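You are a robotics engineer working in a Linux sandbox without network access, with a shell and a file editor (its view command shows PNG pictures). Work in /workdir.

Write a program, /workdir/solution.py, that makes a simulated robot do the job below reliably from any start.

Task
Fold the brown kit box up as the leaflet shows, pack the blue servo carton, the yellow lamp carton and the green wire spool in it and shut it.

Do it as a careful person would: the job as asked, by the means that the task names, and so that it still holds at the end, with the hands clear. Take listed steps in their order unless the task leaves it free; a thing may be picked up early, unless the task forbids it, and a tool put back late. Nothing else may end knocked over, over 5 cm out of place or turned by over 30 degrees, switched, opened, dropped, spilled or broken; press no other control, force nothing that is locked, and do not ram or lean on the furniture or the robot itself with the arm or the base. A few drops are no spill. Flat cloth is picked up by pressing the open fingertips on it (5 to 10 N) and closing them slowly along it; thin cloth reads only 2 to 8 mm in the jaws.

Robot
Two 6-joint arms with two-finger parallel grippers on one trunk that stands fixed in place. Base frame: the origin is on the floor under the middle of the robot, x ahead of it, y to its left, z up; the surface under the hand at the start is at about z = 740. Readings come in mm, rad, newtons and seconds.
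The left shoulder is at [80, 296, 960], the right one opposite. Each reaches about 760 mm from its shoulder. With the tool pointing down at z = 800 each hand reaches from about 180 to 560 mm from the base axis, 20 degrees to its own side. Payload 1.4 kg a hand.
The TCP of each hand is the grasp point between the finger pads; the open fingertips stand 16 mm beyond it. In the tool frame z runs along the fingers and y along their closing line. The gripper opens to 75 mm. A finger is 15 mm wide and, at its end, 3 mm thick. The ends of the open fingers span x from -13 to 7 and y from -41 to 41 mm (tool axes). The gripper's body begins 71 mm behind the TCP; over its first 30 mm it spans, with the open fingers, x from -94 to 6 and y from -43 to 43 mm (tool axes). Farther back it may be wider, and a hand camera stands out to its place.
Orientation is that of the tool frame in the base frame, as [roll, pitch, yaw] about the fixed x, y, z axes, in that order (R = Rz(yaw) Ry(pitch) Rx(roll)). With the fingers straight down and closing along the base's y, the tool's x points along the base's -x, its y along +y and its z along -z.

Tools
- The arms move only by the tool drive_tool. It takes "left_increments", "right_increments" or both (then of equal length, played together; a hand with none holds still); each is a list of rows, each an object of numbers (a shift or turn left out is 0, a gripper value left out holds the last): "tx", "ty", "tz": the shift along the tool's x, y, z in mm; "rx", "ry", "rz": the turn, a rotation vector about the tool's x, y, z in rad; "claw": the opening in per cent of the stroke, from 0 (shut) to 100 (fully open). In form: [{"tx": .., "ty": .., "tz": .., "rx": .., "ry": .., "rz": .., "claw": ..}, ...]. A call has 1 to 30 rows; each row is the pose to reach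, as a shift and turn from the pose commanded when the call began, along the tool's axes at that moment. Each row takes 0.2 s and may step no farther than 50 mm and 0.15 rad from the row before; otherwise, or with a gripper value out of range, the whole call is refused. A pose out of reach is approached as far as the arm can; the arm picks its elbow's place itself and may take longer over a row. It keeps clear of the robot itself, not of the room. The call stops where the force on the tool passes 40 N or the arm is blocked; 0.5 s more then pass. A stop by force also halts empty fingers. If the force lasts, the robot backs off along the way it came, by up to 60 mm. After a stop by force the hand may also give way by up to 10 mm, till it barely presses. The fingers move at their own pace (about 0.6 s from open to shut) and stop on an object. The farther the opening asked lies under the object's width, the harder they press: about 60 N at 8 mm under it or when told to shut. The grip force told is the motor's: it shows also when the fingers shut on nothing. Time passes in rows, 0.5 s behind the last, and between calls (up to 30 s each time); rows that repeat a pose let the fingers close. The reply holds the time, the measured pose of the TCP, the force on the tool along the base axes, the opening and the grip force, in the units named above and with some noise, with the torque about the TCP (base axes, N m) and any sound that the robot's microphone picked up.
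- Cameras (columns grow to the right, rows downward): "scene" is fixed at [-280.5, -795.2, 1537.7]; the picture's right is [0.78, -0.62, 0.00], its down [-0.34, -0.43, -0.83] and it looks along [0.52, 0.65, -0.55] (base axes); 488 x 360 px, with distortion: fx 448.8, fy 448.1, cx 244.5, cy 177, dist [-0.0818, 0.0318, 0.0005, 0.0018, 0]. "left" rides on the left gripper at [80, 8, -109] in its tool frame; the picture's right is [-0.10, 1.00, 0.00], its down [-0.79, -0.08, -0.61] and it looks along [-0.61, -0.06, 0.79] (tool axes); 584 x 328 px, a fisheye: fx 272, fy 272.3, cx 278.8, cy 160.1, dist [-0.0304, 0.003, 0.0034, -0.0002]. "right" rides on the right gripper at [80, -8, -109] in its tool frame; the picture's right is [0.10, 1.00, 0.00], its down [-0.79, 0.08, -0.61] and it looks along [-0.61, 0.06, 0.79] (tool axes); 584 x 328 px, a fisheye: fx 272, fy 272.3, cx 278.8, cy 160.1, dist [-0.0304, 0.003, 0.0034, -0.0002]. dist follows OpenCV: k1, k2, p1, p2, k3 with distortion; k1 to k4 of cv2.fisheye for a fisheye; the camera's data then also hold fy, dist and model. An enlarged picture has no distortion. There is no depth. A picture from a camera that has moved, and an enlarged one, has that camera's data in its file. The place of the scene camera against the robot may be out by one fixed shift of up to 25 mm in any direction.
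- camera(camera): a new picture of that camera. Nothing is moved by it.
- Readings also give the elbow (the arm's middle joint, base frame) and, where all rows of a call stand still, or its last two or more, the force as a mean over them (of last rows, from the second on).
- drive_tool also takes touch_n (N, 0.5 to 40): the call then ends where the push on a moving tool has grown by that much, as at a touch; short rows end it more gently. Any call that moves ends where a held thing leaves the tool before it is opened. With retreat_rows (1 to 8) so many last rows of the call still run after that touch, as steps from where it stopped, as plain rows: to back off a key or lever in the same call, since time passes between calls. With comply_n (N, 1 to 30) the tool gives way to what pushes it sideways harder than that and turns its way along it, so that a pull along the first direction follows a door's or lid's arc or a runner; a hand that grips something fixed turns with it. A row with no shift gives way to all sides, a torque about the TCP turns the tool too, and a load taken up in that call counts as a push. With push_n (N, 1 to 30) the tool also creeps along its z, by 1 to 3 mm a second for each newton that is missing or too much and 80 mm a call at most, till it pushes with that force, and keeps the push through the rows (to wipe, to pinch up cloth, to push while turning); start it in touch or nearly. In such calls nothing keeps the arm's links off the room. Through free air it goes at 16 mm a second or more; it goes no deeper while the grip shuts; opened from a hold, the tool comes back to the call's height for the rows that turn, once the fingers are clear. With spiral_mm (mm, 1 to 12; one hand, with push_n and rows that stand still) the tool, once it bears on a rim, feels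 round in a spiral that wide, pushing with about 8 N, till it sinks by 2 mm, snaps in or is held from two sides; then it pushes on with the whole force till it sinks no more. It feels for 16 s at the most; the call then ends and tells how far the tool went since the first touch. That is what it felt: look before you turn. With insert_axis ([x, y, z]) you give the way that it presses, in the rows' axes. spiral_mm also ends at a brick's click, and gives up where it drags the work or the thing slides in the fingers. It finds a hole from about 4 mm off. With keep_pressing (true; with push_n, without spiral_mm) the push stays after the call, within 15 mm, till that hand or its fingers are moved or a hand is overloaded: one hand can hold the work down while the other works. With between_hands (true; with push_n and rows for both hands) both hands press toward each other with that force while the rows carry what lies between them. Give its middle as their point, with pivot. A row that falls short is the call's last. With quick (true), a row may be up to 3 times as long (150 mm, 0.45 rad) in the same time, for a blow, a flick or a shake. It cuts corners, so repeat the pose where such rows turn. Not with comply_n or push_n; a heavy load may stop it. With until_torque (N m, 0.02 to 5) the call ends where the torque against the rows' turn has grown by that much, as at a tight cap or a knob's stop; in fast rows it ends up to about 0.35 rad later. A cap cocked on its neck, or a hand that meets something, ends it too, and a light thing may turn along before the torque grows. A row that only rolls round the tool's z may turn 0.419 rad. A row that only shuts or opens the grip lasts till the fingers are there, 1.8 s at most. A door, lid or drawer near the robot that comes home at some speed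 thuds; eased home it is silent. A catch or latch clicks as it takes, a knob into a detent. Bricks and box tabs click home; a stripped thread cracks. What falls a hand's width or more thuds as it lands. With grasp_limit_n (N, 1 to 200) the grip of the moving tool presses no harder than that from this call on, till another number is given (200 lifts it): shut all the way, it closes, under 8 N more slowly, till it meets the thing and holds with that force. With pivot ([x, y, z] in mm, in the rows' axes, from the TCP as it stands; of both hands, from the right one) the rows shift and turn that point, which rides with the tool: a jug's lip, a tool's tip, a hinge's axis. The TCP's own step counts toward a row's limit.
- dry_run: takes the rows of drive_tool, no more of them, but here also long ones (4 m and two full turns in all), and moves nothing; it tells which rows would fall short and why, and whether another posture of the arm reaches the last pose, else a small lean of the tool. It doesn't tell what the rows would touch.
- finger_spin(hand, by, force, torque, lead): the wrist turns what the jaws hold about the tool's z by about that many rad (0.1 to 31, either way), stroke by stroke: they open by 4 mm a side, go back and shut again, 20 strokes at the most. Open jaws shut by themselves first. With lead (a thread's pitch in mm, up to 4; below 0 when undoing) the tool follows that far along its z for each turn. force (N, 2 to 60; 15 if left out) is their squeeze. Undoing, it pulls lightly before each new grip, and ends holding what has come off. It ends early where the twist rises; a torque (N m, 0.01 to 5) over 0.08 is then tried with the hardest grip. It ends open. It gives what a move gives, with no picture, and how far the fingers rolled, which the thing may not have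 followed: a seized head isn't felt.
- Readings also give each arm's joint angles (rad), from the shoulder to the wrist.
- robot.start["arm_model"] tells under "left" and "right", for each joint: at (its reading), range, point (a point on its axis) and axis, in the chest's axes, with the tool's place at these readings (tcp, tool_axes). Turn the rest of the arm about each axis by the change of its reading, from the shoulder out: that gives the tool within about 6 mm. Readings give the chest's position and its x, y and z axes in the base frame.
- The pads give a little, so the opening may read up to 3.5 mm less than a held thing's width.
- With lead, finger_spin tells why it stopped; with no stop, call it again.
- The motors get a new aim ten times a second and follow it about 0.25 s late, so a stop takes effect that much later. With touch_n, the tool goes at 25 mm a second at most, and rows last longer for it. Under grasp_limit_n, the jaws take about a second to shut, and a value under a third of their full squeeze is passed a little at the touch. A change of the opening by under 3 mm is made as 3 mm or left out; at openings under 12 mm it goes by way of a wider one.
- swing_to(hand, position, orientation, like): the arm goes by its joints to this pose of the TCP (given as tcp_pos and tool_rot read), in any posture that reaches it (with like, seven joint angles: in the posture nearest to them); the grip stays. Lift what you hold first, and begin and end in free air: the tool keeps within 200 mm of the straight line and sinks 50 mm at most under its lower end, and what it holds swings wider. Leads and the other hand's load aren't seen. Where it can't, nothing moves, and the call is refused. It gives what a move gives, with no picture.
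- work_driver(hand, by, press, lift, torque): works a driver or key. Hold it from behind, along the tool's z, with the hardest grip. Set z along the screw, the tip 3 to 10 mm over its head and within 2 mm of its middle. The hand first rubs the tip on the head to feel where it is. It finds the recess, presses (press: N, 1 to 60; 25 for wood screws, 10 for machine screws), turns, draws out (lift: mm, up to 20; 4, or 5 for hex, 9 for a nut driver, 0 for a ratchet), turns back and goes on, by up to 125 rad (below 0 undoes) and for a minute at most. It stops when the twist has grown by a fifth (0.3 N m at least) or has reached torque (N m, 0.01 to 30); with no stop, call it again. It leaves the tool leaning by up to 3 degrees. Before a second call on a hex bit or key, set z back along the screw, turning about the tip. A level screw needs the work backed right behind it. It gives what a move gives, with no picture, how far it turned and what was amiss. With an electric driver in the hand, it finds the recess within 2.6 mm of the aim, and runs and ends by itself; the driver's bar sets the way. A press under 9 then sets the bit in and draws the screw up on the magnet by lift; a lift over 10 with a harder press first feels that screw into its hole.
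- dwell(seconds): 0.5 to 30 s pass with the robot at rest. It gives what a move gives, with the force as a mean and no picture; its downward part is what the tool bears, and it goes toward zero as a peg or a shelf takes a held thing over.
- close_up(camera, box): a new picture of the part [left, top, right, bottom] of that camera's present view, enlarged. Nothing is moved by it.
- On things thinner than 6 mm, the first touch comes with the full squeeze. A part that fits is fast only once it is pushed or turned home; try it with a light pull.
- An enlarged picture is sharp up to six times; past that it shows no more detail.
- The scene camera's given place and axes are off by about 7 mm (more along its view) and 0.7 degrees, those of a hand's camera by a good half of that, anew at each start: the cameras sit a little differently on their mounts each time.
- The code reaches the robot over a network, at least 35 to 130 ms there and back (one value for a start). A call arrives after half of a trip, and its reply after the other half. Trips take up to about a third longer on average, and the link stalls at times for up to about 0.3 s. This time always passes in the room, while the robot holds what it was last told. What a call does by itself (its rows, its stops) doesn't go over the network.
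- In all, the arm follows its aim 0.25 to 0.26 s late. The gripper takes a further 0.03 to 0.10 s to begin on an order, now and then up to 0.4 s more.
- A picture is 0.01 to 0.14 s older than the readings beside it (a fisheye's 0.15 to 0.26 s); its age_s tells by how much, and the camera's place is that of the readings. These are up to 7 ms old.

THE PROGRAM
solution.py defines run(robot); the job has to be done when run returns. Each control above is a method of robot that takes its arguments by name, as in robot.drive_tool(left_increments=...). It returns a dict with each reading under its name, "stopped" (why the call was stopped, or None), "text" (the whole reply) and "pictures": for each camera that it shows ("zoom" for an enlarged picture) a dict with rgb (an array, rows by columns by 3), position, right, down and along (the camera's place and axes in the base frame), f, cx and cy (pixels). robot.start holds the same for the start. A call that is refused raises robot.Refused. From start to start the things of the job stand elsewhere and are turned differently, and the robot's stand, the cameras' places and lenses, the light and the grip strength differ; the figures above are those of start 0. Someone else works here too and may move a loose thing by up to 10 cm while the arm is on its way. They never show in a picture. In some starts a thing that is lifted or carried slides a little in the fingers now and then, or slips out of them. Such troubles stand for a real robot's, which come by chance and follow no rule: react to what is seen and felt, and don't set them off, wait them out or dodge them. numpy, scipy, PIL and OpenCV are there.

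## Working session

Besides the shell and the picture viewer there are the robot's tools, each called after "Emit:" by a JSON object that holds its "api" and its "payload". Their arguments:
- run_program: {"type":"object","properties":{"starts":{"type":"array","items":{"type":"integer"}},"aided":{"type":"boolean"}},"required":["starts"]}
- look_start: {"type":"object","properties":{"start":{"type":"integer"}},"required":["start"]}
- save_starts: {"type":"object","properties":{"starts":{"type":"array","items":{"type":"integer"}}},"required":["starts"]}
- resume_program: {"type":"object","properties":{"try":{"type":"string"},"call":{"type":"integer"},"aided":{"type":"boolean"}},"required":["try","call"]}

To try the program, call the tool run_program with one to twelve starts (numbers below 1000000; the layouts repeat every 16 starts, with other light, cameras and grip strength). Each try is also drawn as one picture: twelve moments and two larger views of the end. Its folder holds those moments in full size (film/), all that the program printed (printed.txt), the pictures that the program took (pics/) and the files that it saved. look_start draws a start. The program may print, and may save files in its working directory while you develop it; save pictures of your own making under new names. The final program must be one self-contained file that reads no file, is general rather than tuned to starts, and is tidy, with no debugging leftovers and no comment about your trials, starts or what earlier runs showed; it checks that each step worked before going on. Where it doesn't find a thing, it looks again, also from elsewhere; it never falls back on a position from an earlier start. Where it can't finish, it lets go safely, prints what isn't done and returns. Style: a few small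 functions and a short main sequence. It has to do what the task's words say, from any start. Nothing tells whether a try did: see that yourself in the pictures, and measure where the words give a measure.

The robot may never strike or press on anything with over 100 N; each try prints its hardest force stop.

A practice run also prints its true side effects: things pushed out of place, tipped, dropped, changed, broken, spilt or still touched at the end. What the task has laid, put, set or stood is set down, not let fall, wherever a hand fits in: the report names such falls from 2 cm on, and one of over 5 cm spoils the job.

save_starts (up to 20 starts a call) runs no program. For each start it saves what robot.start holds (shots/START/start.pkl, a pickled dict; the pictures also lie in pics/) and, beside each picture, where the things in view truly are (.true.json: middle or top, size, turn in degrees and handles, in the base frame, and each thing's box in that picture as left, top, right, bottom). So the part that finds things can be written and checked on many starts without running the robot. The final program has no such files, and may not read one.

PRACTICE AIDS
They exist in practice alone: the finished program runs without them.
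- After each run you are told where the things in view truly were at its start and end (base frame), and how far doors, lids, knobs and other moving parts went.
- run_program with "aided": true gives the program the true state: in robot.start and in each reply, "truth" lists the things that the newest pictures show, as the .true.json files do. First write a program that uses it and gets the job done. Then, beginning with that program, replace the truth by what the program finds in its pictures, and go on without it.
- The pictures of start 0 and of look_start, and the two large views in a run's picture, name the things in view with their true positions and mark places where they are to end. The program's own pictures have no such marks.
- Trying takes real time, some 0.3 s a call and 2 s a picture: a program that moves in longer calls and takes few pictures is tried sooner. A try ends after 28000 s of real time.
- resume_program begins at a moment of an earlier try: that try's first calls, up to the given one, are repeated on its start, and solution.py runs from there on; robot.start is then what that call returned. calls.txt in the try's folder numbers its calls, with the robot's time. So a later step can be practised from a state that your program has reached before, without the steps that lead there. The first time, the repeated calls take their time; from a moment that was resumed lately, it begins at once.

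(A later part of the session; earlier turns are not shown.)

```bash
cd /workdir; ls; ls dev; cat dev/mk.sh; cat dev/x14.py; cat dev/x_common.py
```

```text
__pycache__
an1.py
dev
geo0.py
mont.py
pics
rect0.py
runs
shots
solution.py
start0
v
an10.py
an11.py
an12.py
an2.py
an3.py
an4.py
an5.py
an6.py
an7.py
an8.py
an9.py
build.sh
cal0.pkl
call.sh
fake.py
last.sh
layouts.py
lib.py
lib2.py
mk.sh
old_p4_hand.py
old_p6_pad.py
old_p6_pry.py
old_x_common.py
outline.pkl
p1_geom.py
p2_cam.py
p3_box.py
p3_tmp.py
p4_hand.py
p6_fold.py
t1.py
t2.py
t3.py
t4.py
t5.py
vis0.py
x1.py
x10.py
x11.py
x12.py
x13.py
x14.py
x2.py
x3.py
x4.py
x5.py
x6.py
x7.py
x8.py
x9.py
x_common.py
#!/bin/sh
cd /workdir/dev; cat p1_geom.py p2_cam.py p3_box.py p4_hand.py $(ls p5_*.py 2>/dev/null) p6_fold.py $(ls p7_*.py 2>/dev/null) > lib2.py; cat lib2.py x_common.py $1 > ../solution.py; python3 -m py_compile ../solution.py
def main(robot):
    rig=load_state(robot,'033_start2/ear1.pkl')
    for n in ('right back ear','left back ear','left front ear'): fold_up(rig,n,68)
    mark(rig,'ears')
    for _ in range(5):
        if sum(rig.box.angles[n] for n in FRONT)<24: pry(rig,'inner wall')
    mark(rig,'pried')
    roll_front(rig)

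import pickle, time, os
np.set_printoptions(precision=1,suppress=True,linewidth=200)
LOG=[]; TRUE={}
def truth(rig):
    r=rig.reply
    for t in r.get('truth',[]):
        n=t['name'][14:] or 'base'
        if t['name'].startswith('brown kit box') and n in PANELS:
            if 'moves' in t: TRUE[n]=t['now']
            if n=='base': TRUE['pose']=frame([t['centre'][0],t['centre'][1],740],rot(Z,t['yaw']))
    b=Box(TRUE['pose'],{k:v for k,v in TRUE.items() if k!='pose'})
    pts=[(apply(inv(b.pose)@b.frame(n),(BOUNDS[n][0]+BOUNDS[n][1])/2),t['centre']) for t in r.get('truth',[]) for n in [t['name'][14:]] if t['name'].startswith('brown kit box') and n in ('lid','lid flap','inner wall','front wall','back wall') and 'centre' in t]
    num=den=0
    for p,c in pts:
        d=apply(inv(b.pose),c); num+=p[0]*d[1]-p[1]*d[0]; den+=p[:2]@p[:2]
    b.pose=b.pose@frame(rotation=rot(Z,np.degrees(num/(den+100**2))))
    return b
SHORT={''.join(w[0] for w in k.split()):k for k in PANELS}
def show(b): return {s:round(float(b.angles[k])) for s,k in SHORT.items() if abs(b.angles[k])>1.5}
def rig_axes(h): return h.rig.box.pose[:3,:3]
def trace(h,tag):
    r=h.rig.reply
    if 'truth' in r: print('  ',tag,f"w{h.opening():.0f}"*(h.opening()>1),(r['stopped'] or '')[:30],' '.join(f'{k}{v}' for k,v in show(truth(h.rig)).items() if abs(v-h.rig.box.angles[SHORT[k]])>1.5))
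def true_observe(hand):
    rig=hand.rig; pic=hand.picture(); t=truth(rig); old=rig.box
    rig.box=Box(rig.shift@t.pose,t.angles)
    LOG.append(dict(side=hand.side,pic=pic,pose=hand.pose(),mount=hand.mount,true=(rig.box.pose,rig.box.angles),prior=(old.pose,old.angles),balls=[h.chain.balls(h.pose(),h.opening()) for h in rig.hands]))
if 'observe' not in globals(): observe=true_observe
def save_state(rig,name='state.pkl'):
    pickle.dump(([{k:v for k,v in h.__dict__.items() if k not in('rig','chain')} for h in rig.hands],(rig.box.pose,rig.box.angles),[h.chain.__dict__ for h in rig.hands],{k:v for k,v in rig.__dict__.items() if k not in('robot','hands','box','reply')},TRUE),open(name,'wb'))
def mark(rig,tag):
    rig.reply=rig.robot.dwell(seconds=.55); save_state(rig,tag+'.pkl'); print('MARK',tag,round(rig.reply['clock'],1))
def load_state(robot,path):
    ds,B,cs,*rest=pickle.load(open('/workdir/runs/'+path,'rb')); rig=Rig.__new__(Rig); rig.robot=robot; rig.hands=[]; rig.random=np.random.default_rng(0)
    rig.reply=robot.dwell(seconds=.5)
    for d,c in zip(ds,cs):
        h=Hand.__new__(Hand); h.load=np.zeros(6); h.width=75.; h.unsure=False; h.__dict__.update(d); h.rig=rig; h.chain=Chain.__new__(Chain); h.chain.__dict__.update(c); rig.hands.append(h)
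        h.__dict__.pop('reply',None); h.home=h.pointing((250,-400*h.chain.sign,1000),0,0)
    if rest: rig.__dict__.update(rest[0]); TRUE.update(rest[1]); rig.box=Box(*B)
    else: rig.box=Box(B); rig.shift=B@inv(truth(rig).pose)
    RIG[:]=[rig]; return rig
RIG=[]
def run(robot):
    try: main(Spy(robot))
    except Trouble as e: print('TROUBLE',e)
    finally:
        pickle.dump(LOG,open('log.pkl','wb'))
        if RIG: mark(RIG[0],'end')
class Spy:
    """prints what the robot says beyond its readings"""
    def __init__(s,robot): s.r=robot; s.start=robot.start; s.Refused=robot.Refused
    def __getattr__(s,name):
        f=getattr(s.r,name)
        def g(**k):
            r=f(**k)
            if name in('drive_tool','swing_to'):
                odd=[l for l in r['text'].split('\n') if l.strip() and not l.startswith(('clock','left_','right_','chest','truth','stops so far')) and 'joints allow' not in l]
                if odd: print('  SAYS',r['clock'],' | '.join(odd)[:260])
            return r
        return g
```

```bash
cd /workdir/dev; cat p1_geom.py p3_box.py
```

```text
import cv2
import numpy as np
from numpy.linalg import inv, norm
from scipy.ndimage import map_coordinates
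from scipy.spatial.transform import Rotation

TABLE_Z = 740.0
ROBOT_BLOCKS = (((-200, -445, 805), (162, 445, 885)), ((10, 250, 885), (115, 350, 1000)), ((10, -350, 885), (115, -250, 1000)))
X, Y, Z = np.eye(3)


# ---------------------------------------------------------------- rigid frames

def frame(position=(0, 0, 0), rotation=np.eye(3)):
    """One pose, or an array of poses."""
    T = np.zeros(np.broadcast_shapes(np.shape(position)[:-1], np.shape(rotation)[:-2]) + (4, 4))
    T[..., :3, :3], T[..., :3, 3], T[..., 3, 3] = rotation, position, 1
    return T


def rot(axis, degrees):
    angle = np.radians(degrees)[..., None, None]
    K = np.cross(np.eye(3), unit(axis)[..., None, :])
    return np.eye(3) + np.sin(angle) * K + (1 - np.cos(angle)) * K @ K


def unit(v):
    return np.asarray(v, float) / (norm(v, axis=-1, keepdims=True) + 1e-12)


def exp6(v):
    return frame(v[:3], Rotation.from_rotvec(v[3:6]).as_matrix())


def log6(T):
    return np.r_[T[:3, 3], Rotation.from_matrix(T[:3, :3]).as_rotvec()]


def apply(T, points):
    return np.asarray(points, float) @ T[:3, :3].T + T[:3, 3]


def apply_each(poses, point):
    return poses[..., :3, :3] @ point + poses[..., :3, 3]


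def grid(*values):
    """All combinations, as one array for each list of values."""
    return [a.ravel() for a in np.meshgrid(*values, indexing="ij")]


def block_distance(points, low, high):
    outside = points - np.clip(points, low, high)
    return np.sqrt(np.einsum("...k,...k", outside, outside))


def turn_about(point, axis, degrees):
    R = rot(axis, degrees)
    return frame(point - R @ point, R)


# ---------------------------------------------------------------- kinematics

class Chain:
    """Forward and inverse kinematics of one arm, from the robot's own arm model."""

    JOINTS = [0, 1, 3, 4, 5, 6]
    FINGER_BALLS = 8
    MASSES = (0.0, 1.5, 1.0, 0.5, 0.4, 0.7)

    def __init__(self, start, side):
        model = start["arm_model"][side]
        chest = frame(start["chest position"], np.transpose(start["chest axes"]))
        self.at = np.array(model["at"])[self.JOINTS]
        self.low, self.high = np.array(model["range"])[self.JOINTS].T
        self.points = apply(chest, model["point"])[self.JOINTS]
        self.axes = unit(model["axis"])[self.JOINTS] @ chest[:3, :3].T
        self.tool = chest @ frame(model["tcp"], Rotation.from_matrix(np.transpose(model["tool_axes"])).as_matrix())
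        self.sign = np.sign(self.axes[0, 2])
        tool, p, _ = self.joints(np.array([0, 0, 0, 0, np.pi / 2, 0]))
        self.base = p[0, :2]
        self.shoulder = np.array([p[1, 0] - p[0, 0], p[1, 2]])
        self.upper, self.lower, self.link = norm(p[2] - p[1]), norm(p[3] - p[2]), p[4, 2] - p[3, 2]
        self.bend = np.arctan2(p[3, 0] - p[2, 0], p[3, 2] - p[2, 2])
        self.wrist = apply(inv(tool), p[3] + self.link * Z)

    def joints(self, q):
        """Tool pose, and a point on each joint's axis with the axis' direction, for joint angles (..., 6)."""
        turns = rot(self.axes, np.degrees(q - self.at))
        T = frame(self.points - (turns @ self.points[..., None])[..., 0], turns)
        for k in range(1, 6):
            T[..., k, :, :] = T[..., k - 1, :, :] @ T[..., k, :, :]
        points, axes = ((T[..., :3, :3] @ v[..., None])[..., 0] for v in (self.points, self.axes))
        return T[..., 5, :, :] @ self.tool, points + T[..., :3, 3], axes

    def pose(self, q):
        return self.joints(q)[0]

    def sweep(self, start, end):
        """Tool poses from one set of joint angles to another, a row apart."""
        rate = [self.jacobian(start + k * (end - start)) @ (end - start) for k in (0, 0.5, 1)]
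        count = int(max(max(norm(v[:3]) / 40, norm(v[3:]) / 0.118) for v in rate)) + 1
        return self.pose(np.linspace(start, end, count + 1)[1:])

    def jacobian(self, q):
        T, points, axes = self.joints(q)
        return np.c_[np.cross(axes, T[:3, 3] - points), axes].T

    def gravity(self, q):
        """Rough torque of the links' weight on each joint, in N m."""
        T, points, axes = self.joints(q)
        ends = np.vstack([points[1:], apply(T, (-44, 0, -60))])
        moments = np.cross((points + ends)[None] / 2 - points[:, None], -Z) * np.array(self.MASSES)[:, None]
        return 0.0098 * np.triu(np.einsum("jmk,jk->jm", moments, axes)).sum(1)

    def solve(self, T):
        """Joint angles for tool poses (..., 4, 4) and the room left to the nearest limit, in rad."""
        w = T[..., :3, :3] @ self.wrist + T[..., :3, 3]
        heading = np.arctan2(w[..., 1] - self.base[1], w[..., 0] - self.base[0])
        c, s = np.cos(heading), np.sin(heading)
        x, z = (np.stack([c * T[..., 0, k] + s * T[..., 1, k], c * T[..., 1, k] - s * T[..., 0, k], T[..., 2, k]], -1)
                for k in (0, 2))
        pitch = np.arctan2(z[..., 0], z[..., 2]) % (2 * np.pi)
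        x0 = np.stack([np.cos(pitch), 0 * pitch, -np.sin(pitch)], -1)
        roll = np.arctan2((x * np.cross(z, x0)).sum(-1), (x * x0).sum(-1))
        r = norm(w[..., :2] - self.base, axis=-1) - self.shoulder[0] - self.link * np.sin(pitch)
        h = w[..., 2] - self.shoulder[1] - self.link * np.cos(pitch)
        cosine = (r * r + h * h - self.upper ** 2 - self.lower ** 2) / (2 * self.upper * self.lower)
        knee = np.arccos(np.clip(cosine, -1, 1))
        lift = np.arctan2(r, h) - np.arctan2(self.lower * np.sin(knee), self.upper + self.lower * np.cos(knee))
        elbow = knee - self.bend
        q = np.stack([self.sign * heading, lift, elbow, pitch - lift - elbow,
                      np.pi / 2 - self.sign * np.arcsin(np.clip(z[..., 1], -1, 1)), self.sign * roll], -1)
        room = np.minimum(q - self.low, self.high - q).min(-1)
        return q, np.minimum(room, np.where(cosine < 1, (knee - 0.25) / 2, 0.875 - cosine))

    def balls(self, T, opening):
        """Balls (x, y, z, radius) that cover the hand, the wrist and the forearm at tool poses (..., 4, 4)."""
        half = opening / 2
        finger = np.array([(-1, half + 1.5, 11, 6), (-6, half + 3, -3, 11), (-8, half + 6, -25, 15), (-28, half + 7, -33, 13)])
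        body = [*[(x, y, -57, 17) for x in (-9, -33, -57, -80) for y in (-half - 14, half + 14)],
                *[(x, y, -78, 20) for x in (-12, -44, -76) for y in (-26, 26)], (-80, 0, -102, 18),
                *[(-44, 0, z, 32) for z in (-105, -140, -175)],
                *[(x, 0, -124, 13) for x in (5, 30, 55)], (90, -8 * self.sign, -122, 36)]
        hand = np.vstack([finger, finger * (1, -1, 1, 1), body])
        centres = hand[:, :3] @ np.swapaxes(T[..., :3, :3], -1, -2) + T[..., None, :3, 3]
        q = self.solve(T)[0]
        heading, lift, pitch = self.sign * q[..., :1], q[..., 1:2], q[..., 1:4].sum(-1, keepdims=True)
        out = np.cos(heading) * X + np.sin(heading) * Y
        link, across = np.sin(pitch) * out + np.cos(pitch) * Z, np.sin(pitch) * Z - np.cos(pitch) * out
        wrist = T[..., :3, :3] @ self.wrist + T[..., :3, 3]
        knuckle = wrist - self.link * link
        elbow = (np.r_[self.base, self.shoulder[1]] + (self.shoulder[0] + self.upper * np.sin(lift)) * out
                 + self.upper * np.cos(lift) * Z)
        arm = [wrist + 66 * across, knuckle + 25 * link + 40 * across, *[knuckle + k * (elbow - knuckle) for k in np.arange(0, 1.1, 0.2)]]
        centres = np.concatenate([centres, np.stack(arm, -2)], -2)
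        radii = np.r_[hand[:, 3], 40, 35, [45] * 6]
        return np.concatenate([centres, np.broadcast_to(radii[:, None], centres.shape[:-1] + (1,))], -1)


def gap(a, b):
    """Least distance between two sets of balls."""
    p, q = a[..., :3], np.swapaxes(b[..., :3], -1, -2)
    squares = (p * p).sum(-1, keepdims=True) + (q * q).sum(-2, keepdims=True) - 2 * p @ q
    return (np.sqrt(abs(squares)) - a[..., :, None, 3] - b[..., None, :, 3]).min((-1, -2))


# ---------------------------------------------------------------- the box

CARD = 3.0


def strip(*half):
    """A panel that is symmetric about the blank's long axis, from its right half."""
    return [*half, *[(-x, y) for x, y in half[::-1]]]


# Name: parent, a point on the crease, the way from the crease into the flat panel, outline. The box frame lies
# under the middle of the base, with x toward the right side and y toward the lid.
PANELS = {
    "base": (None, (0, 0), (1, 0), strip((91.5, -81.5), (91.5, 81.5))),
    "front wall": ("base", (0, -81.5), (0, -1), strip((92.2, -129.5), (92.2, -81.5))),
    "wall top": ("front wall", (0, -129.5), (0, -1), strip((88.6, -136.4), (89, -129.5))),
    "inner wall": ("wall top", (0, -136.4), (0, -1),
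                   strip((33, -182.1), (35, -185.2), (65, -185.2), (67, -182.1), (85.9, -182.1), (88.6, -136.4))),
    "back wall": ("base", (0, 81.5), (0, 1), strip((91.4, 81.5), (91.4, 130))),
    "lid": ("back wall", (0, 130), (0, 1), strip((87.4, 130), (87.4, 282.8))),
    "lid flap": ("lid", (0, 282.8), (0, 1), strip((82, 282.8), (70.4, 322.7))),
}
for word, s in (("right", 1), ("left", -1)):
    for name, parent, crease, way, outline in (
            ("side", "base", (91.5, 0), (1, 0), [(91.5, -78.4), (139.5, -78.4), (139.5, 78.4), (91.5, 78.4)]),
            ("front ear", word + " side", (116, -78.4), (0, -1),
             [(95.1, -137.8), (127.6, -137.8), (137.6, -117.7), (137.6, -78.4), (95.1, -78.4)]),
            ("back ear", word + " side", (116, 78.4), (0, 1),
             [(94.8, 78.4), (137.5, 78.4), (137.5, 114.1), (127.4, 134.2), (94.8, 134.2)]),
            ("lid wing", "lid", (87.4, 220), (1, 0), [(87.4, 136.1), (95.3, 138.5), (103.7, 144.2), (112.4, 154.4), (120.4, 167.4),
                                                      (126.8, 180.8), (126.8, 260.8), (87.4, 276.2)])):
        PANELS[f"{word} {name}"] = (parent, (s * crease[0], crease[1]), (s * way[0], way[1]), [(s * x, y) for x, y in outline[::s]])


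def crease_frame(name):
    """A panel's frame in the flat blank: x from its crease into it, y along the crease, z out of its inner face."""
    _, point, way, _ = PANELS[name]
    return frame((*point, CARD / 2), np.c_[(*way, 0), np.cross(Z, (*way, 0)), Z])


JOINTS = {name: (inv(crease_frame(parent)) if parent else np.eye(4)) @ crease_frame(name) for name, (parent, *_) in PANELS.items()}
OUTLINES = {name: apply(inv(crease_frame(name)), [(x, y, CARD / 2) for x, y in PANELS[name][3]]) for name in PANELS}
BOUNDS = {name: (points.min(0) - CARD / 2 * Z, points.max(0) + CARD / 2 * Z) for name, points in OUTLINES.items()}


class Box:
    """Where the box stands and how far each crease is folded, in degrees."""

    def __init__(self, pose, angles=None):
        self.pose, self.angles = pose, {**dict.fromkeys(PANELS, 0.0), **(angles or {})}

    def folded(self, angles):
        return Box(self.pose, {**self.angles, **angles})

    def frame(self, name, angle=None):
        """A panel's frame in the base frame; with an angle, as if its own crease were folded that far."""
        parent = PANELS[name][0]
        return (self.frame(parent) if parent else self.pose) @ JOINTS[name] @ frame(rotation=rot(-Y, self.angles[name] if angle is None else angle))

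    def distances(self, points):
        """From points (..., 3) to each panel."""
        T, (low, high) = inv([self.frame(name) for name in PANELS]), np.swapaxes(list(BOUNDS.values()), 0, 1)
        local = (points @ T[:, :3, :3].reshape(-1, 3).T).reshape(*points.shape[:-1], len(T), 3) + T[:, :3, 3]
        return block_distance(local, low, high)
```

```bash
cd /workdir/dev; cat p4_hand.py
```

```text
# ---------------------------------------------------------------- the hands

class Trouble(Exception):
    """A step did not work and the job cannot go on."""


class OutOfReach(Trouble):
    """No hand can do a move where the box stands."""


class Hand:
    """One arm. Poses are true poses in the base frame; the readings' errors are calibrated out."""

    STIFFNESS = np.array([80.0, 80.0, 80.0, 10.0, 10.0, 10.0])
    FLEX = np.array([0, 0.0005, 0.002, 0.008, 0.008, 0])
    FRICTION = np.array([0.003, 0.006, 0.004, 0.003, 0.003, 0.004])
    MOST_YIELD = 0.29

    def __init__(self, rig, side):
        start = rig.robot.start
        self.rig, self.side, self.chain = rig, side, Chain(start, side)
        self.offsets, self.lead, self.load = np.zeros((3, 6))
        self.command = self.reading()
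        self.goal, self.width, self.unsure = self.pose(), self.opening(), True
        self.mount = inv(self.reading()) @ camera_pose(start["pictures"][side])
        self.home = self.pointing((250, -400 * self.chain.sign, 1000), 0, 0)

    @property
    def other(self):
        return self.rig.hands[self.side == "left"]

    def pointing(self, position, tilt, roll):
        """The pose in which the fingers point down and, by the tilt, away from the arm's base."""
        away = np.asarray(position)[..., :2] - self.chain.base
        heading = np.degrees(np.arctan2(away[..., 1], away[..., 0]))
        return frame(position, rot(Z, heading) @ rot(Y, 180 - tilt) @ rot(Z, roll))

    def reading(self):
        rotation = Rotation.from_euler("xyz", self.rig.reply[self.side + "_tool_rot"])
        return frame(self.rig.reply[self.side + "_tcp_pos"], rotation.as_matrix())

    def opening(self):
        return self.rig.reply[self.side + "_gripper_width"]

    def torque(self):
        """What the joints press with, from how far they trail their command."""
        lag = self.chain.solve(self.command)[0] - self.chain.solve(self.reading())[0]
        return self.STIFFNESS * (lag - np.clip(lag, -0.008, 0.008))

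    def joint_error(self, q, torque=0):
        return self.offsets + self.FLEX * (self.chain.gravity(q) - torque)

    def pose(self, reading=None):
        reading, torque = (self.reading(), self.torque()) if reading is None else (reading, 0)
        q = self.chain.solve(reading)[0]
        return self.chain.pose(q + self.joint_error(q, torque)) @ inv(self.chain.pose(q)) @ reading

    def command_for(self, pose):
        q = self.chain.solve(pose)[0]
        aim = q - self.joint_error(q - self.offsets, self.load) + self.lead + self.load / self.STIFFNESS
        return self.chain.pose(aim) @ inv(self.chain.pose(q)) @ pose

    def plan(self, pose, width=None, force=(0, 0, 0), point=(0, 0, TIP_Z), step=20.0):
        """Commands and openings that lead to a pose in which the tool's point presses with a force.

        Each joint is led by what its friction holds it back, and by what it yields under the force."""
        width = self.width if width is None else width
        q, end = self.chain.solve(self.goal)[0], self.chain.solve(pose)[0]
        J = self.chain.jacobian(end)
        load = J.T @ np.r_[force, np.cross(pose[:3, :3] @ point, force)] / 1000
        load /= max(1, norm(J[3:] @ (load / self.STIFFNESS)) / self.MOST_YIELD)
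        d, give = log6(inv(self.goal) @ pose), J @ ((load - self.load) / self.STIFFNESS)
        count = int(max((norm(d[:3]) + norm(give[:3])) / step, (norm(d[3:]) + norm(give[3:])) / min(0.125, step * 0.008),
                        abs(width - self.width) / 40)) + 1
        start, rows = (self.goal, self.load, self.width), []
        for k in np.arange(1, count + 1) / count:
            self.goal = start[0] @ exp6(d * k)
            self.load, self.width = start[1] + k * (load - start[1]), start[2] + k * (width - start[2])
            last, q = q, self.chain.solve(self.goal)[0]
            self.lead = np.clip(self.lead + 2 * (q - last), -self.FRICTION, self.FRICTION)
            rows.append((self.command_for(self.goal), self.width))
        return rows

    def increments(self, rows):
        steps = [[*log6(inv(self.command) @ command), np.clip(width / 0.75, 0, 100)] for command, width in rows]
        self.command = rows[-1][0]
        return {self.side + "_increments": [dict(zip(("tx", "ty", "tz", "rx", "ry", "rz", "claw"), map(float, s))) for s in steps]}

    def drive(self, rows, grip=200, others=()):
        """Play the rows, along with those of the other hand; False where the robot stopped them."""
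        count = max(len(rows), len(others))
        jobs = [(hand, own + own[-1:] * (count - len(own))) for hand, own in ((self, rows), (self.other, others)) if own]
        for k in range(0, count, 30):
            call = {key: value for hand, own in jobs for key, value in hand.increments(own[k:k + 30]).items()}
            self.rig.reply = self.rig.robot.drive_tool(**call, grasp_limit_n=grip)
            cut = [hand for hand, _ in jobs if self.rig.reply["stopped"] or f"{hand.side} hand out of reach" in self.rig.reply["text"]]
            for hand in cut:
                hand.command, hand.load, hand.unsure = hand.reading(), np.zeros(6), True
                hand.goal = hand.pose()
            if cut:
                return False
        return True

    def shortfall(self, point):
        """The force that would take the tool's point the rest of the way to its goal."""
        J = self.chain.jacobian(self.chain.solve(self.goal)[0])
        J = J[:3] + np.cross(J[3:].T, self.goal[:3, :3] @ point).T
        return np.linalg.solve(J / self.STIFFNESS @ J.T / 1000, apply(self.goal, point) - apply(self.pose(), point))

    def move(self, *poses, grip=200, **how):
        return self.drive([row for pose in poses for row in self.plan(pose, **how)], grip)

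    def swing(self, pose):
        """Go through free air by the joints; this also makes the commanded pose known."""
        self.goal, self.unsure, (self.lead, self.load) = pose, False, np.zeros((2, 6))
        self.command = self.command_for(pose)
        self.rig.reply = self.rig.robot.swing_to(hand=self.side, position=self.command[:3, 3].tolist(),
                                                 orientation=Rotation.from_matrix(self.command[:3, :3]).as_euler("xyz").tolist())

    def clearance(self, poses, width, box, touched=()):
        """Least distance to the robot's shelf, the table and the box; the fingers may touch the named things."""
        balls = self.chain.balls(poses, width)
        points = balls[..., :3]
        near = np.concatenate([box.distances(points), points[..., 2:] - TABLE_Z,
                               np.stack([block_distance(points, *block) for block in ROBOT_BLOCKS], -1)], -1)
        near[..., :Chain.FINGER_BALLS, [[*PANELS, "table"].index(name) for name in touched]] = np.inf
        return (near.min(-1) - balls[..., 3]).min(-1)

    def shortlist(self, paths, widths, boxes, touched, cost):
        """The paths (n, k, 4, 4) that this arm can follow, best first, and their ease: 1 is easy, 0 is at a limit."""
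        q, room = self.chain.solve(paths)
        ease = np.minimum(np.minimum(room / 0.3, (2.55 - q[..., 2]) / 0.4).min(-1), 1)
        ease[abs(np.diff(q, axis=1)).max((1, 2)) > 2] = 0
        order = np.argsort(cost - ease + self.rig.random.uniform(0, 0.1, len(ease)))
        order, found = order[ease[order] > 0], np.zeros(0, int)
        while len(order) and len(found) < 150:
            some, order = order[:200], order[200:]
            for k, (box, width) in enumerate(zip(boxes, np.broadcast_to(widths, len(boxes)))):
                ease[some] = np.minimum(ease[some], self.clearance(paths[some, k], width, box, touched) / 6)
                some = some[ease[some] > 0]
            found = np.r_[found, some]
        found = found[np.argsort((cost - ease)[found])]
        return found, ease[found]

    def route(self, pose, width):
        """Poses along a way by the joints that keeps clear of everything; two bends in it are tried here and there."""
        start, end = self.chain.solve(self.goal)[0], self.chain.solve(pose)[0]
        avoid, random = self.other.chain.balls(self.other.goal, self.other.width), self.rig.random
        bends, best = np.linspace(start, end, 5)[[1, 3]], (np.inf, None)
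        for trial in range(300):
            tried = bends + (trial > 0) * random.normal(0, random.choice((0.05, 0.15, 0.35)), (2, 6)) * random.permutation((trial % 2, 1))[:, None]
            stops = [start, *np.clip(tried, self.chain.low + 0.08, self.chain.high - 0.08), end]
            T = np.concatenate([[self.goal], *map(self.chain.sweep, stops, stops[1:])])
            free = np.minimum(self.clearance(T, width, self.rig.box), gap(self.chain.balls(T, width), avoid) - 20)
            steps = np.arange(len(T))
            lack = np.minimum(25, np.minimum(free[0] + 2 * steps, free[-1] + 2 * steps[::-1]) - 4) - free
            if lack.clip(0).sum() + len(T) / 2 < best[0]:
                bends, best = tried, (lack.clip(0).sum() + len(T) / 2, lack.max(), [*T[1:-1], pose])
            if best[1] <= 0:
                break
        if best[1] > 15:
            raise Trouble(f"no free way for the {self.side} hand")
        return best[2]

    def travel(self, pose, width=None):
        for step in (44, 20, 10):
            width = self.width if width is None else width
            if self.move(*self.route(pose, width), width=width, step=step):
                return self.swing(pose) if self.unsure else None
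        raise Trouble(f"the {self.side} arm is blocked")

    def approach(self, pose, width):
        """Go to where a piece of work begins, with the other hand out of the way, and look at the box."""
        self.other.park()
        self.travel(pose, width)
        observe(self)

    def park(self):
        if norm(log6(inv(self.goal) @ self.home)) > 1:
            self.travel(self.home)

    def picture(self):
        self.rig.reply = self.rig.robot.dwell(seconds=0.5)
        return self.rig.robot.camera(camera=self.side)["pictures"][self.side]


class Rig:
    """The robot, its last readings and what is known of the box."""

    def __init__(self, robot):
        self.robot, self.reply, self.box = robot, robot.start, None
        self.random = np.random.default_rng(0)
        self.hands = [Hand(self, "left"), Hand(self, "right")]

    def choose(self, paths, width, boxes, touched, cost):
        """The hand and the number of the path that suit best."""
        options = [(ease - cost[n], hand, n) for hand in self.hands
                   for n, ease in zip(*hand.shortlist(paths, width, boxes, touched, cost))]
        if not options:
            raise OutOfReach("the work is out of reach")
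        return max(options, key=lambda option: option[0])[1:]
```

```bash
cd /workdir/dev; cat p6_fold.py
```

```text
# ---------------------------------------------------------------- folding

DOWN = rot(Y, 180)
TIP = np.array([-1.0, 0.0, TIP_Z])
HOLD_N = 17.0
FRONT = ("front wall", "wall top", "inner wall")


def set_of(peak):
    """The angle that a crease springs back to."""
    return 0.62 * np.maximum(peak - 15, 0)


def low_corner(turns):
    """The tool's x of the fingertips' lower corner."""
    return -1 - 7 * np.sign(turns[..., 2, 0].round(3))


def pry(rig, name):
    """One finger holds the card down, the other takes a flap's edge, and the hand tilts."""
    box, flat, tabs = rig.box, Box(rig.box.pose).frame(name), name == "inner wall"
    edge = apply(inv(flat) @ box.frame(name), (BOUNDS[name][1][0] - 3 * tabs, 0, -CARD / 2))
    back = min(70.5 - edge[0], 32)
    wide, narrow = 75, edge[0] + back
    along, lean, side, tilt = grid(np.linspace(-1, 1, 7) * (20 if tabs else 58), np.arange(-36, 37, 6), (1, -1), (42, 35, 28, 21))
    turns = rot(X, lean) @ rot(Z, 90 * side) @ DOWN

    def tips(width):
        return np.c_[low_corner(turns), side * (width / 2 + 1.5), 0 * side + TIP_Z]

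    def poses(width, slope, height=0):
        return flat @ frame((-back, 0, CARD / 2 + height) + np.multiply.outer(along, Y), rot(-Y, slope) @ turns) @ frame(-tips(width))

    hover = max(edge[2], 0) + 45
    hand, n = rig.choose(np.stack([poses(wide, -2, hover), poses(wide, -2), poses(narrow, tilt)], 1), wide,
                         [box, box, box.folded({name: 60})], [*PANELS, "table"], abs(lean) / 70 + abs(along) / 400 + (42 - tilt) / 50)
    hand.approach(poses(wide, -2, hover)[n], wide)
    flat = Box(rig.box.pose).frame(name)
    press, grip, tip = -19 * Z, 12 if edge[2] < 1.5 else 8, tips(narrow)[n]
    between = tip * (1, 0.5 if edge[2] < 1.5 else 0.8, 1)
    rows = hand.plan(poses(wide, -2, hover)[n]) + hand.plan(poses(wide, -2, 8)[n]) + hand.plan(poses(wide, -2)[n], step=8)
    rows += hand.plan(hand.goal, force=press, point=between) + hand.plan(poses(narrow, -2)[n], narrow, press, between)
    hand.drive(rows + hand.plan(hand.goal, 0, press, between)[-1:] * 2, grip)
    trace(hand, 'squeezed')
    hand.move(poses(narrow - 4, tilt)[n], force=press, point=tip, step=35, grip=grip)
    trace(hand, 'tilted')
    rows = hand.plan(poses(wide, tilt)[n], wide, press / 4, tip)
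    hand.drive(rows + hand.plan(poses(wide, tilt / 2, 25)[n]) + hand.plan(poses(wide, -2, 75)[n], step=30))
    observe(hand)
    print('pry', name, hand.side, 'along', along[n], 'lean', lean[n], 'side', side[n], 'tilt', tilt[n], '->', show(rig.box))


def pinches(rig, name, reach):
    """Tool poses in a panel's frame that take it by its faces, no farther out than reach, and their lean from its crease."""
    (low, high), random = BOUNDS[name], rig.random
    tips = random.uniform((6, low[1] + 10, 0), (reach, high[1] - 10, 0), (2500, 3))
    lean, side = random.uniform(-60, 60, len(tips)), random.choice((0, 180), len(tips))
    turns = rot(Z, lean) @ rot(Y, -90) @ rot(Z, side + 90)
    return frame(tips, turns) @ frame(-TIP), lean


def twist(rig, name, peak):
    """Pinch a raised flap, turn it to the peak angle and let it spring back."""
    box, rest, length = rig.box, rig.box.angles[name], BOUNDS[name][1][0]
    grips, lean = pinches(rig, name, length - 19)
    start = np.minimum(rest + rig.random.uniform(0, 36, len(grips)), max(rest, 95))
    end = np.where(np.arange(len(grips)) % 2, peak, rig.random.uniform(min(peak, max(110, 20 + rest / 0.62)), peak, len(grips)))
    final = np.maximum(rest, set_of(end))

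    def paths(box):
        opened = [box.frame(name, angle) @ frame(-offset[:, None] * Z) @ grips
                  for angle, offset in ((start, length / 2 * np.sin(np.radians(start - rest))), (final, 0 * final))]
        turning = [box.frame(name, start + k * (end - start)) @ grips for k in (0, 0.5, 1)]
        return np.stack([opened[0] @ frame(-45 * Z), opened[0], *turning, opened[1], opened[1] @ frame(-45 * Z)], 1)

    boxes = [box, box, *[box.folded({name: angle}) for angle in (70, 105, peak, 80, 80)]]
    cost = (peak - end) / 25 + abs(lean) / 150 + (start - rest) / 120 + apply_each(grips, TIP)[:, 0] / 150
    hand, n = rig.choose(paths(box), (50, 50, 3, 3, 3, 30, 30), boxes, [name], cost)
    hand.approach(paths(box)[n, 0], 50)
    path, at = paths(rig.box)[n], lambda angle: rig.box.frame(name, angle) @ grips[n]
    hand.move(*path[:2])
    hand.drive(hand.plan(path[2], 20) + hand.plan(path[2], 0)[-1:] * 3)
    trace(hand, 'pinched')
    hand.move(*map(at, np.linspace(start[n], end[n], 7)), force=-4 * Z)
    trace(hand, 'twisted')
    rows = [row for angle in np.linspace(end[n], final[n], 4) for row in hand.plan(at(angle))]
    hand.drive(rows + hand.plan(path[5], 30) * 2 + hand.plan(path[6]))
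    observe(hand)
    print('twist', name, hand.side, apply(grips[n], TIP), 'lean', lean[n].round(), start[n].round(), end[n].round(), '->', show(rig.box))


def leanings(tilts):
    """Turns of the tool in which the fingers lean from straight down in all directions."""
    tilt, heading, roll = grid(tilts, np.arange(0, 360, 30), np.arange(0, 360, 30))
    keep = (tilt > 0) | (heading == 0)
    return (rot(rot(Z, heading) @ X, tilt) @ rot(Z, roll) @ DOWN)[keep]


def team(rig, paths, widths, boxes, touched, cost, area):
    """Choose a hand and a path for the work, and where in an area of the base the other hand holds it down."""
    spots = apply(rig.box.pose, rig.random.uniform((*area[0], CARD + 2), (*area[1], CARD + 2), (2000, 3)))
    holds = frame(spots, rig.random.choice(leanings((0, 12, 24, 36)), len(spots))) @ frame(-TIP)
    holds = np.stack([frame(height * Z) @ holds for height in (70, 0, 0)], 1)
    price, options = rig.random.uniform(0, 0.6, len(holds)), []
    for hand in rig.hands:
        works, ease = hand.shortlist(paths, widths, boxes, touched, cost)
        helps, steady = hand.other.shortlist(holds, 0, [boxes[0], boxes[0], boxes[-1]], ["base", "table"], price) if len(works) else ([], [])
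        for n, own in zip(works[:60:3] if len(helps) else (), ease[::3]):
            apart = gap(hand.chain.balls(paths[n], np.max(widths))[:, None], hand.other.chain.balls(holds[helps, 1], 0)).min(0)
            merit = np.minimum(np.minimum(steady, (apart - 20) / 25), own)
            k = np.argmax(np.where(merit > 0, merit - 2 * holds[helps, 1, 2, 2], -9))
            options += [(merit[k] - 2 * holds[helps[k], 1, 2, 2] - cost[n], hand, n, holds[helps[k], 1])] * int(merit[k] > 0)
    if not options:
        raise OutOfReach("the work is out of reach of two hands")
    print('team', round(max(o[0] for o in options) - 2, 2))
    return max(options, key=lambda option: option[0])[1:]


def take_places(hand, start, width, hold):
    """The other hand holds the base down, this one goes over its start and looks."""
    helper = hand.other
    if gap(hand.chain.balls(hand.goal, hand.width), helper.chain.balls(np.array([frame(70 * Z) @ hold, hold]), 0)).min() < 40:
        hand.park()
    helper.travel(frame(70 * Z) @ hold, 0)
    helper.drive(helper.plan(frame(6 * Z) @ hold) + helper.plan(frame(-2 * Z) @ hold, step=8)
                 + helper.plan(helper.goal, force=-HOLD_N * Z, point=TIP))
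    hand.travel(start, width)
    observe(hand)


def bend(hand, poses, widths, forces, grip=200):
    """Follow the poses against the card's spring, while the other hand holds against the push."""
    helper, extra = hand.other, np.zeros(3)
    anchor = apply(helper.pose(), TIP)
    for pose, width, force in zip(poses, widths, forces):
        pose = frame((apply(helper.pose(), TIP) - anchor) * (1, 1, 0)) @ pose
        rows = hand.plan(pose, width, force + extra, TIP, step=15)
        if not hand.drive(rows, grip, helper.plan(helper.goal, force=-(force + extra) * (0.7, 0.7, 0) - HOLD_N * Z, point=TIP)):
            return
        lag = apply(hand.goal, TIP) - apply(hand.pose(), TIP)
        trace(hand, f'{force @ rig_axes(hand)} {extra @ rig_axes(hand)} lag{lag @ rig_axes(hand)} {(apply(helper.pose(), TIP) - anchor) @ rig_axes(hand)}')
        extra = extra + 0.5 * hand.shortfall(TIP)
        extra *= min(1, 3 / (norm(extra) + 1e-9))


def let_go(hand, poses, width):
    """The working hand leaves by the poses and the other one lifts off."""
    helper = hand.other
    hand.drive([row for pose in poses for row in hand.plan(pose, width)], others=helper.plan(helper.goal, force=-HOLD_N * Z, point=TIP))
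    helper.move(helper.goal, frame(70 * Z) @ helper.goal)
    observe(hand)


def push(rig, stages, touched, cost, area):
    """Go through stages (box, tool poses to choose from, opening, force) while the other hand holds the base.

    Gives the working hand and the poses it went through."""
    boxes, poses, widths, forces = zip(*stages)
    paths, planned = np.stack([frame(55 * Z) @ poses[0], *poses], 1), rig.box.pose
    hand, n, hold = team(rig, paths, (widths[0], *widths), (boxes[0], *boxes), touched, cost, area)
    take_places(hand, paths[n, 0], widths[0], hold)
    path = rig.box.pose @ inv(planned) @ paths[n]
    hand.move(path[0], frame(10 * Z) @ path[1])
    bend(hand, path[1:], widths, forces, grip=25)
    print(touched[0], hand.side, (inv(rig.box.pose) @ path[1])[:3, [0, 2, 3]].T.round(2).tolist(), 'hold', apply(inv(rig.box.pose) @ hold, TIP))
    return hand, path[1:]


def touching(box, name, spot, turns):
    """Poses with these turns in which the shut fingers, their tip led toward a spot of a panel, first touch its outer face."""
    z = np.arange(TIP_Z, -45, -1.5)
    x, y = np.interp(z, *FINGER_SLOPE) + 1.8 * (z > 15), 0.95 + np.interp(z, *FINGER_THICKNESS)
    points = np.vstack([np.c_[a + 0 * z, s * b, z] for a, b in ((FINGER_EDGE_X, y), (x, y / 2 + 1.5)) for s in (1, -1)])
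    panel, (low, high) = box.frame(name), BOUNDS[name]
    local = (*spot, 0) + (points - TIP) @ np.swapaxes(turns, -1, -2) @ panel[:3, :3]
    facing = ((local[..., :2] > low[:2]) & (local[..., :2] < high[:2])).all(-1)
    back = np.where(facing, local[..., 2], 0).max(-1) + CARD / 2
    return frame(apply(panel, (*spot, 0) - np.multiply.outer(back, Z)), turns) @ frame(-TIP)


def push_ear(rig, name, peak):
    """Push an ear round with the shut fingers, so far that it springs back to square."""
    rest, turns, stages = rig.box.angles[name], rig.box.pose[:3, :3] @ leanings((0, 10, 20, 30)), []
    for angle in (rest - 20, *np.linspace(rest + 20, peak, int((peak - rest) / 25)), peak):
        box = rig.box.folded({name: angle})
        spring = box.frame(name)[:3, 2] * 0.03 * np.clip(angle - max(rest, set_of(angle)), 0, None)
        stages.append((box.folded({name: max(angle, rest)}), touching(box, name, (36, 0), turns), 0, spring))
    hand, path = push(rig, stages, [name, PANELS[name][0]], np.arccos(-turns[:, 2, 2].clip(-1, 1)) / 2, ((-60, -55), (60, 55)))
    back = [pose for pose, (box, *_) in zip(path, stages) if box.angles[name] > 55][::-1]
    let_go(hand, [*back, frame(60 * Z) @ back[-1]], 0)
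    print('->', show(rig.box))


# Creases of the front wall, the wall top and the inner wall; where on the inner wall the finger pushes; the fingers'
# tilt and opening; the push toward the lid and upward.
ROLL_OVER = (((15, 14, 13), 34, 34, 0, (1, 0.7)), ((35, 18, 16), 30, 30, 0, (2, 0.7)), ((55, 22, 19), 30, 26, 0, (2.3, 0)),
             ((72, 27, 24), 30, 24, 24, (2.6, -1.4)), ((80, 35, 31), 32, 24, 46, (2.4, -2.8)), ((82, 47, 43), 34, 24, 46, (2.5, -4)),
             ((90, 52, 47), 36, 20, 43, (4, -4)), ((90, 63, 59), 38, 12, 39, (5, -4)), ((90, 75, 72), 39, 4, 30, (6, -3)),
             ((90, 83, 82), 40, 0, 19, (6, -1)), ((90, 90, 90), 40, 0, 0, (6, 0)), ((90, 90, 90), 40, 0, 0, (6, -6)))


def roll_front(rig):
    """Push the front wall up, roll its top over the ears and squeeze the inner wall down into its slots."""
    along, lean, side = grid((-15, 0, 15), np.arange(-32, 33, 4), (1, -1))
    flat, length = Box(rig.box.pose).frame("inner wall")[:3, :3], BOUNDS["inner wall"][1][0] - 3

    def poses(box, reach, tilt, width):
        turns = flat @ rot(Y, tilt) @ rot(X, lean) @ rot(Z, 90 * side) @ DOWN
        slope = max(sum(box.angles[name] for name in FRONT), 100 - tilt)
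        edges = apply(box.frame("inner wall"), np.c_[0 * along + length, along, 0 * along - CARD / 2])
        tips = edges - (length - reach) * flat @ rot(-Y, slope) @ X
        return frame(tips, turns) @ frame(-np.c_[low_corner(turns), side * (width / 2 + 3 * (slope < 170)), 0 * side + TIP_Z])

    height = apply(rig.box.frame("inner wall"), (length, 0, 0))[2] - TABLE_Z
    first = poses(rig.box, length - min(height - 4, 18), 34, 0)
    stages = [(rig.box, frame(flat @ (22, 0, 0)) @ first, 0, 0 * Z), (rig.box, first, 0, 0 * Z)]
    for angles, reach, tilt, width, force in ROLL_OVER:
        box = rig.box.folded(dict(zip(FRONT, angles)))
        if angles[0] > rig.box.angles["front wall"] + 8:
            stages.append((box, poses(box, reach, tilt, max(width, 10 * (angles[0] == 90))), width, rig.box.pose[:3, :3] @ (0, *force)))
    hand, path = push(rig, stages, [*FRONT[::-1], "table", "right front ear", "left front ear"], abs(lean) / 80 + abs(along) / 100, ((-25, 0), (25, 55)))
    let_go(hand, [path[-1], path[-1], frame(70 * Z) @ path[-1]], 40)
    print('->', show(rig.box))


def fold_up(rig, name, least):
    """Fold a flap so far that it springs back to upright."""
    for _ in range(9):
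        if rig.box.angles[name] >= least:
            return
        if "ear" in name:
            push_ear(rig, name, 147)
            continue
        try:
            twist(rig, name, 150) if rig.box.angles[name] > 25 else pry(rig, name)
        except OutOfReach:
            pry(rig, name)
    raise Trouble(f"the {name} does not stay folded")
```

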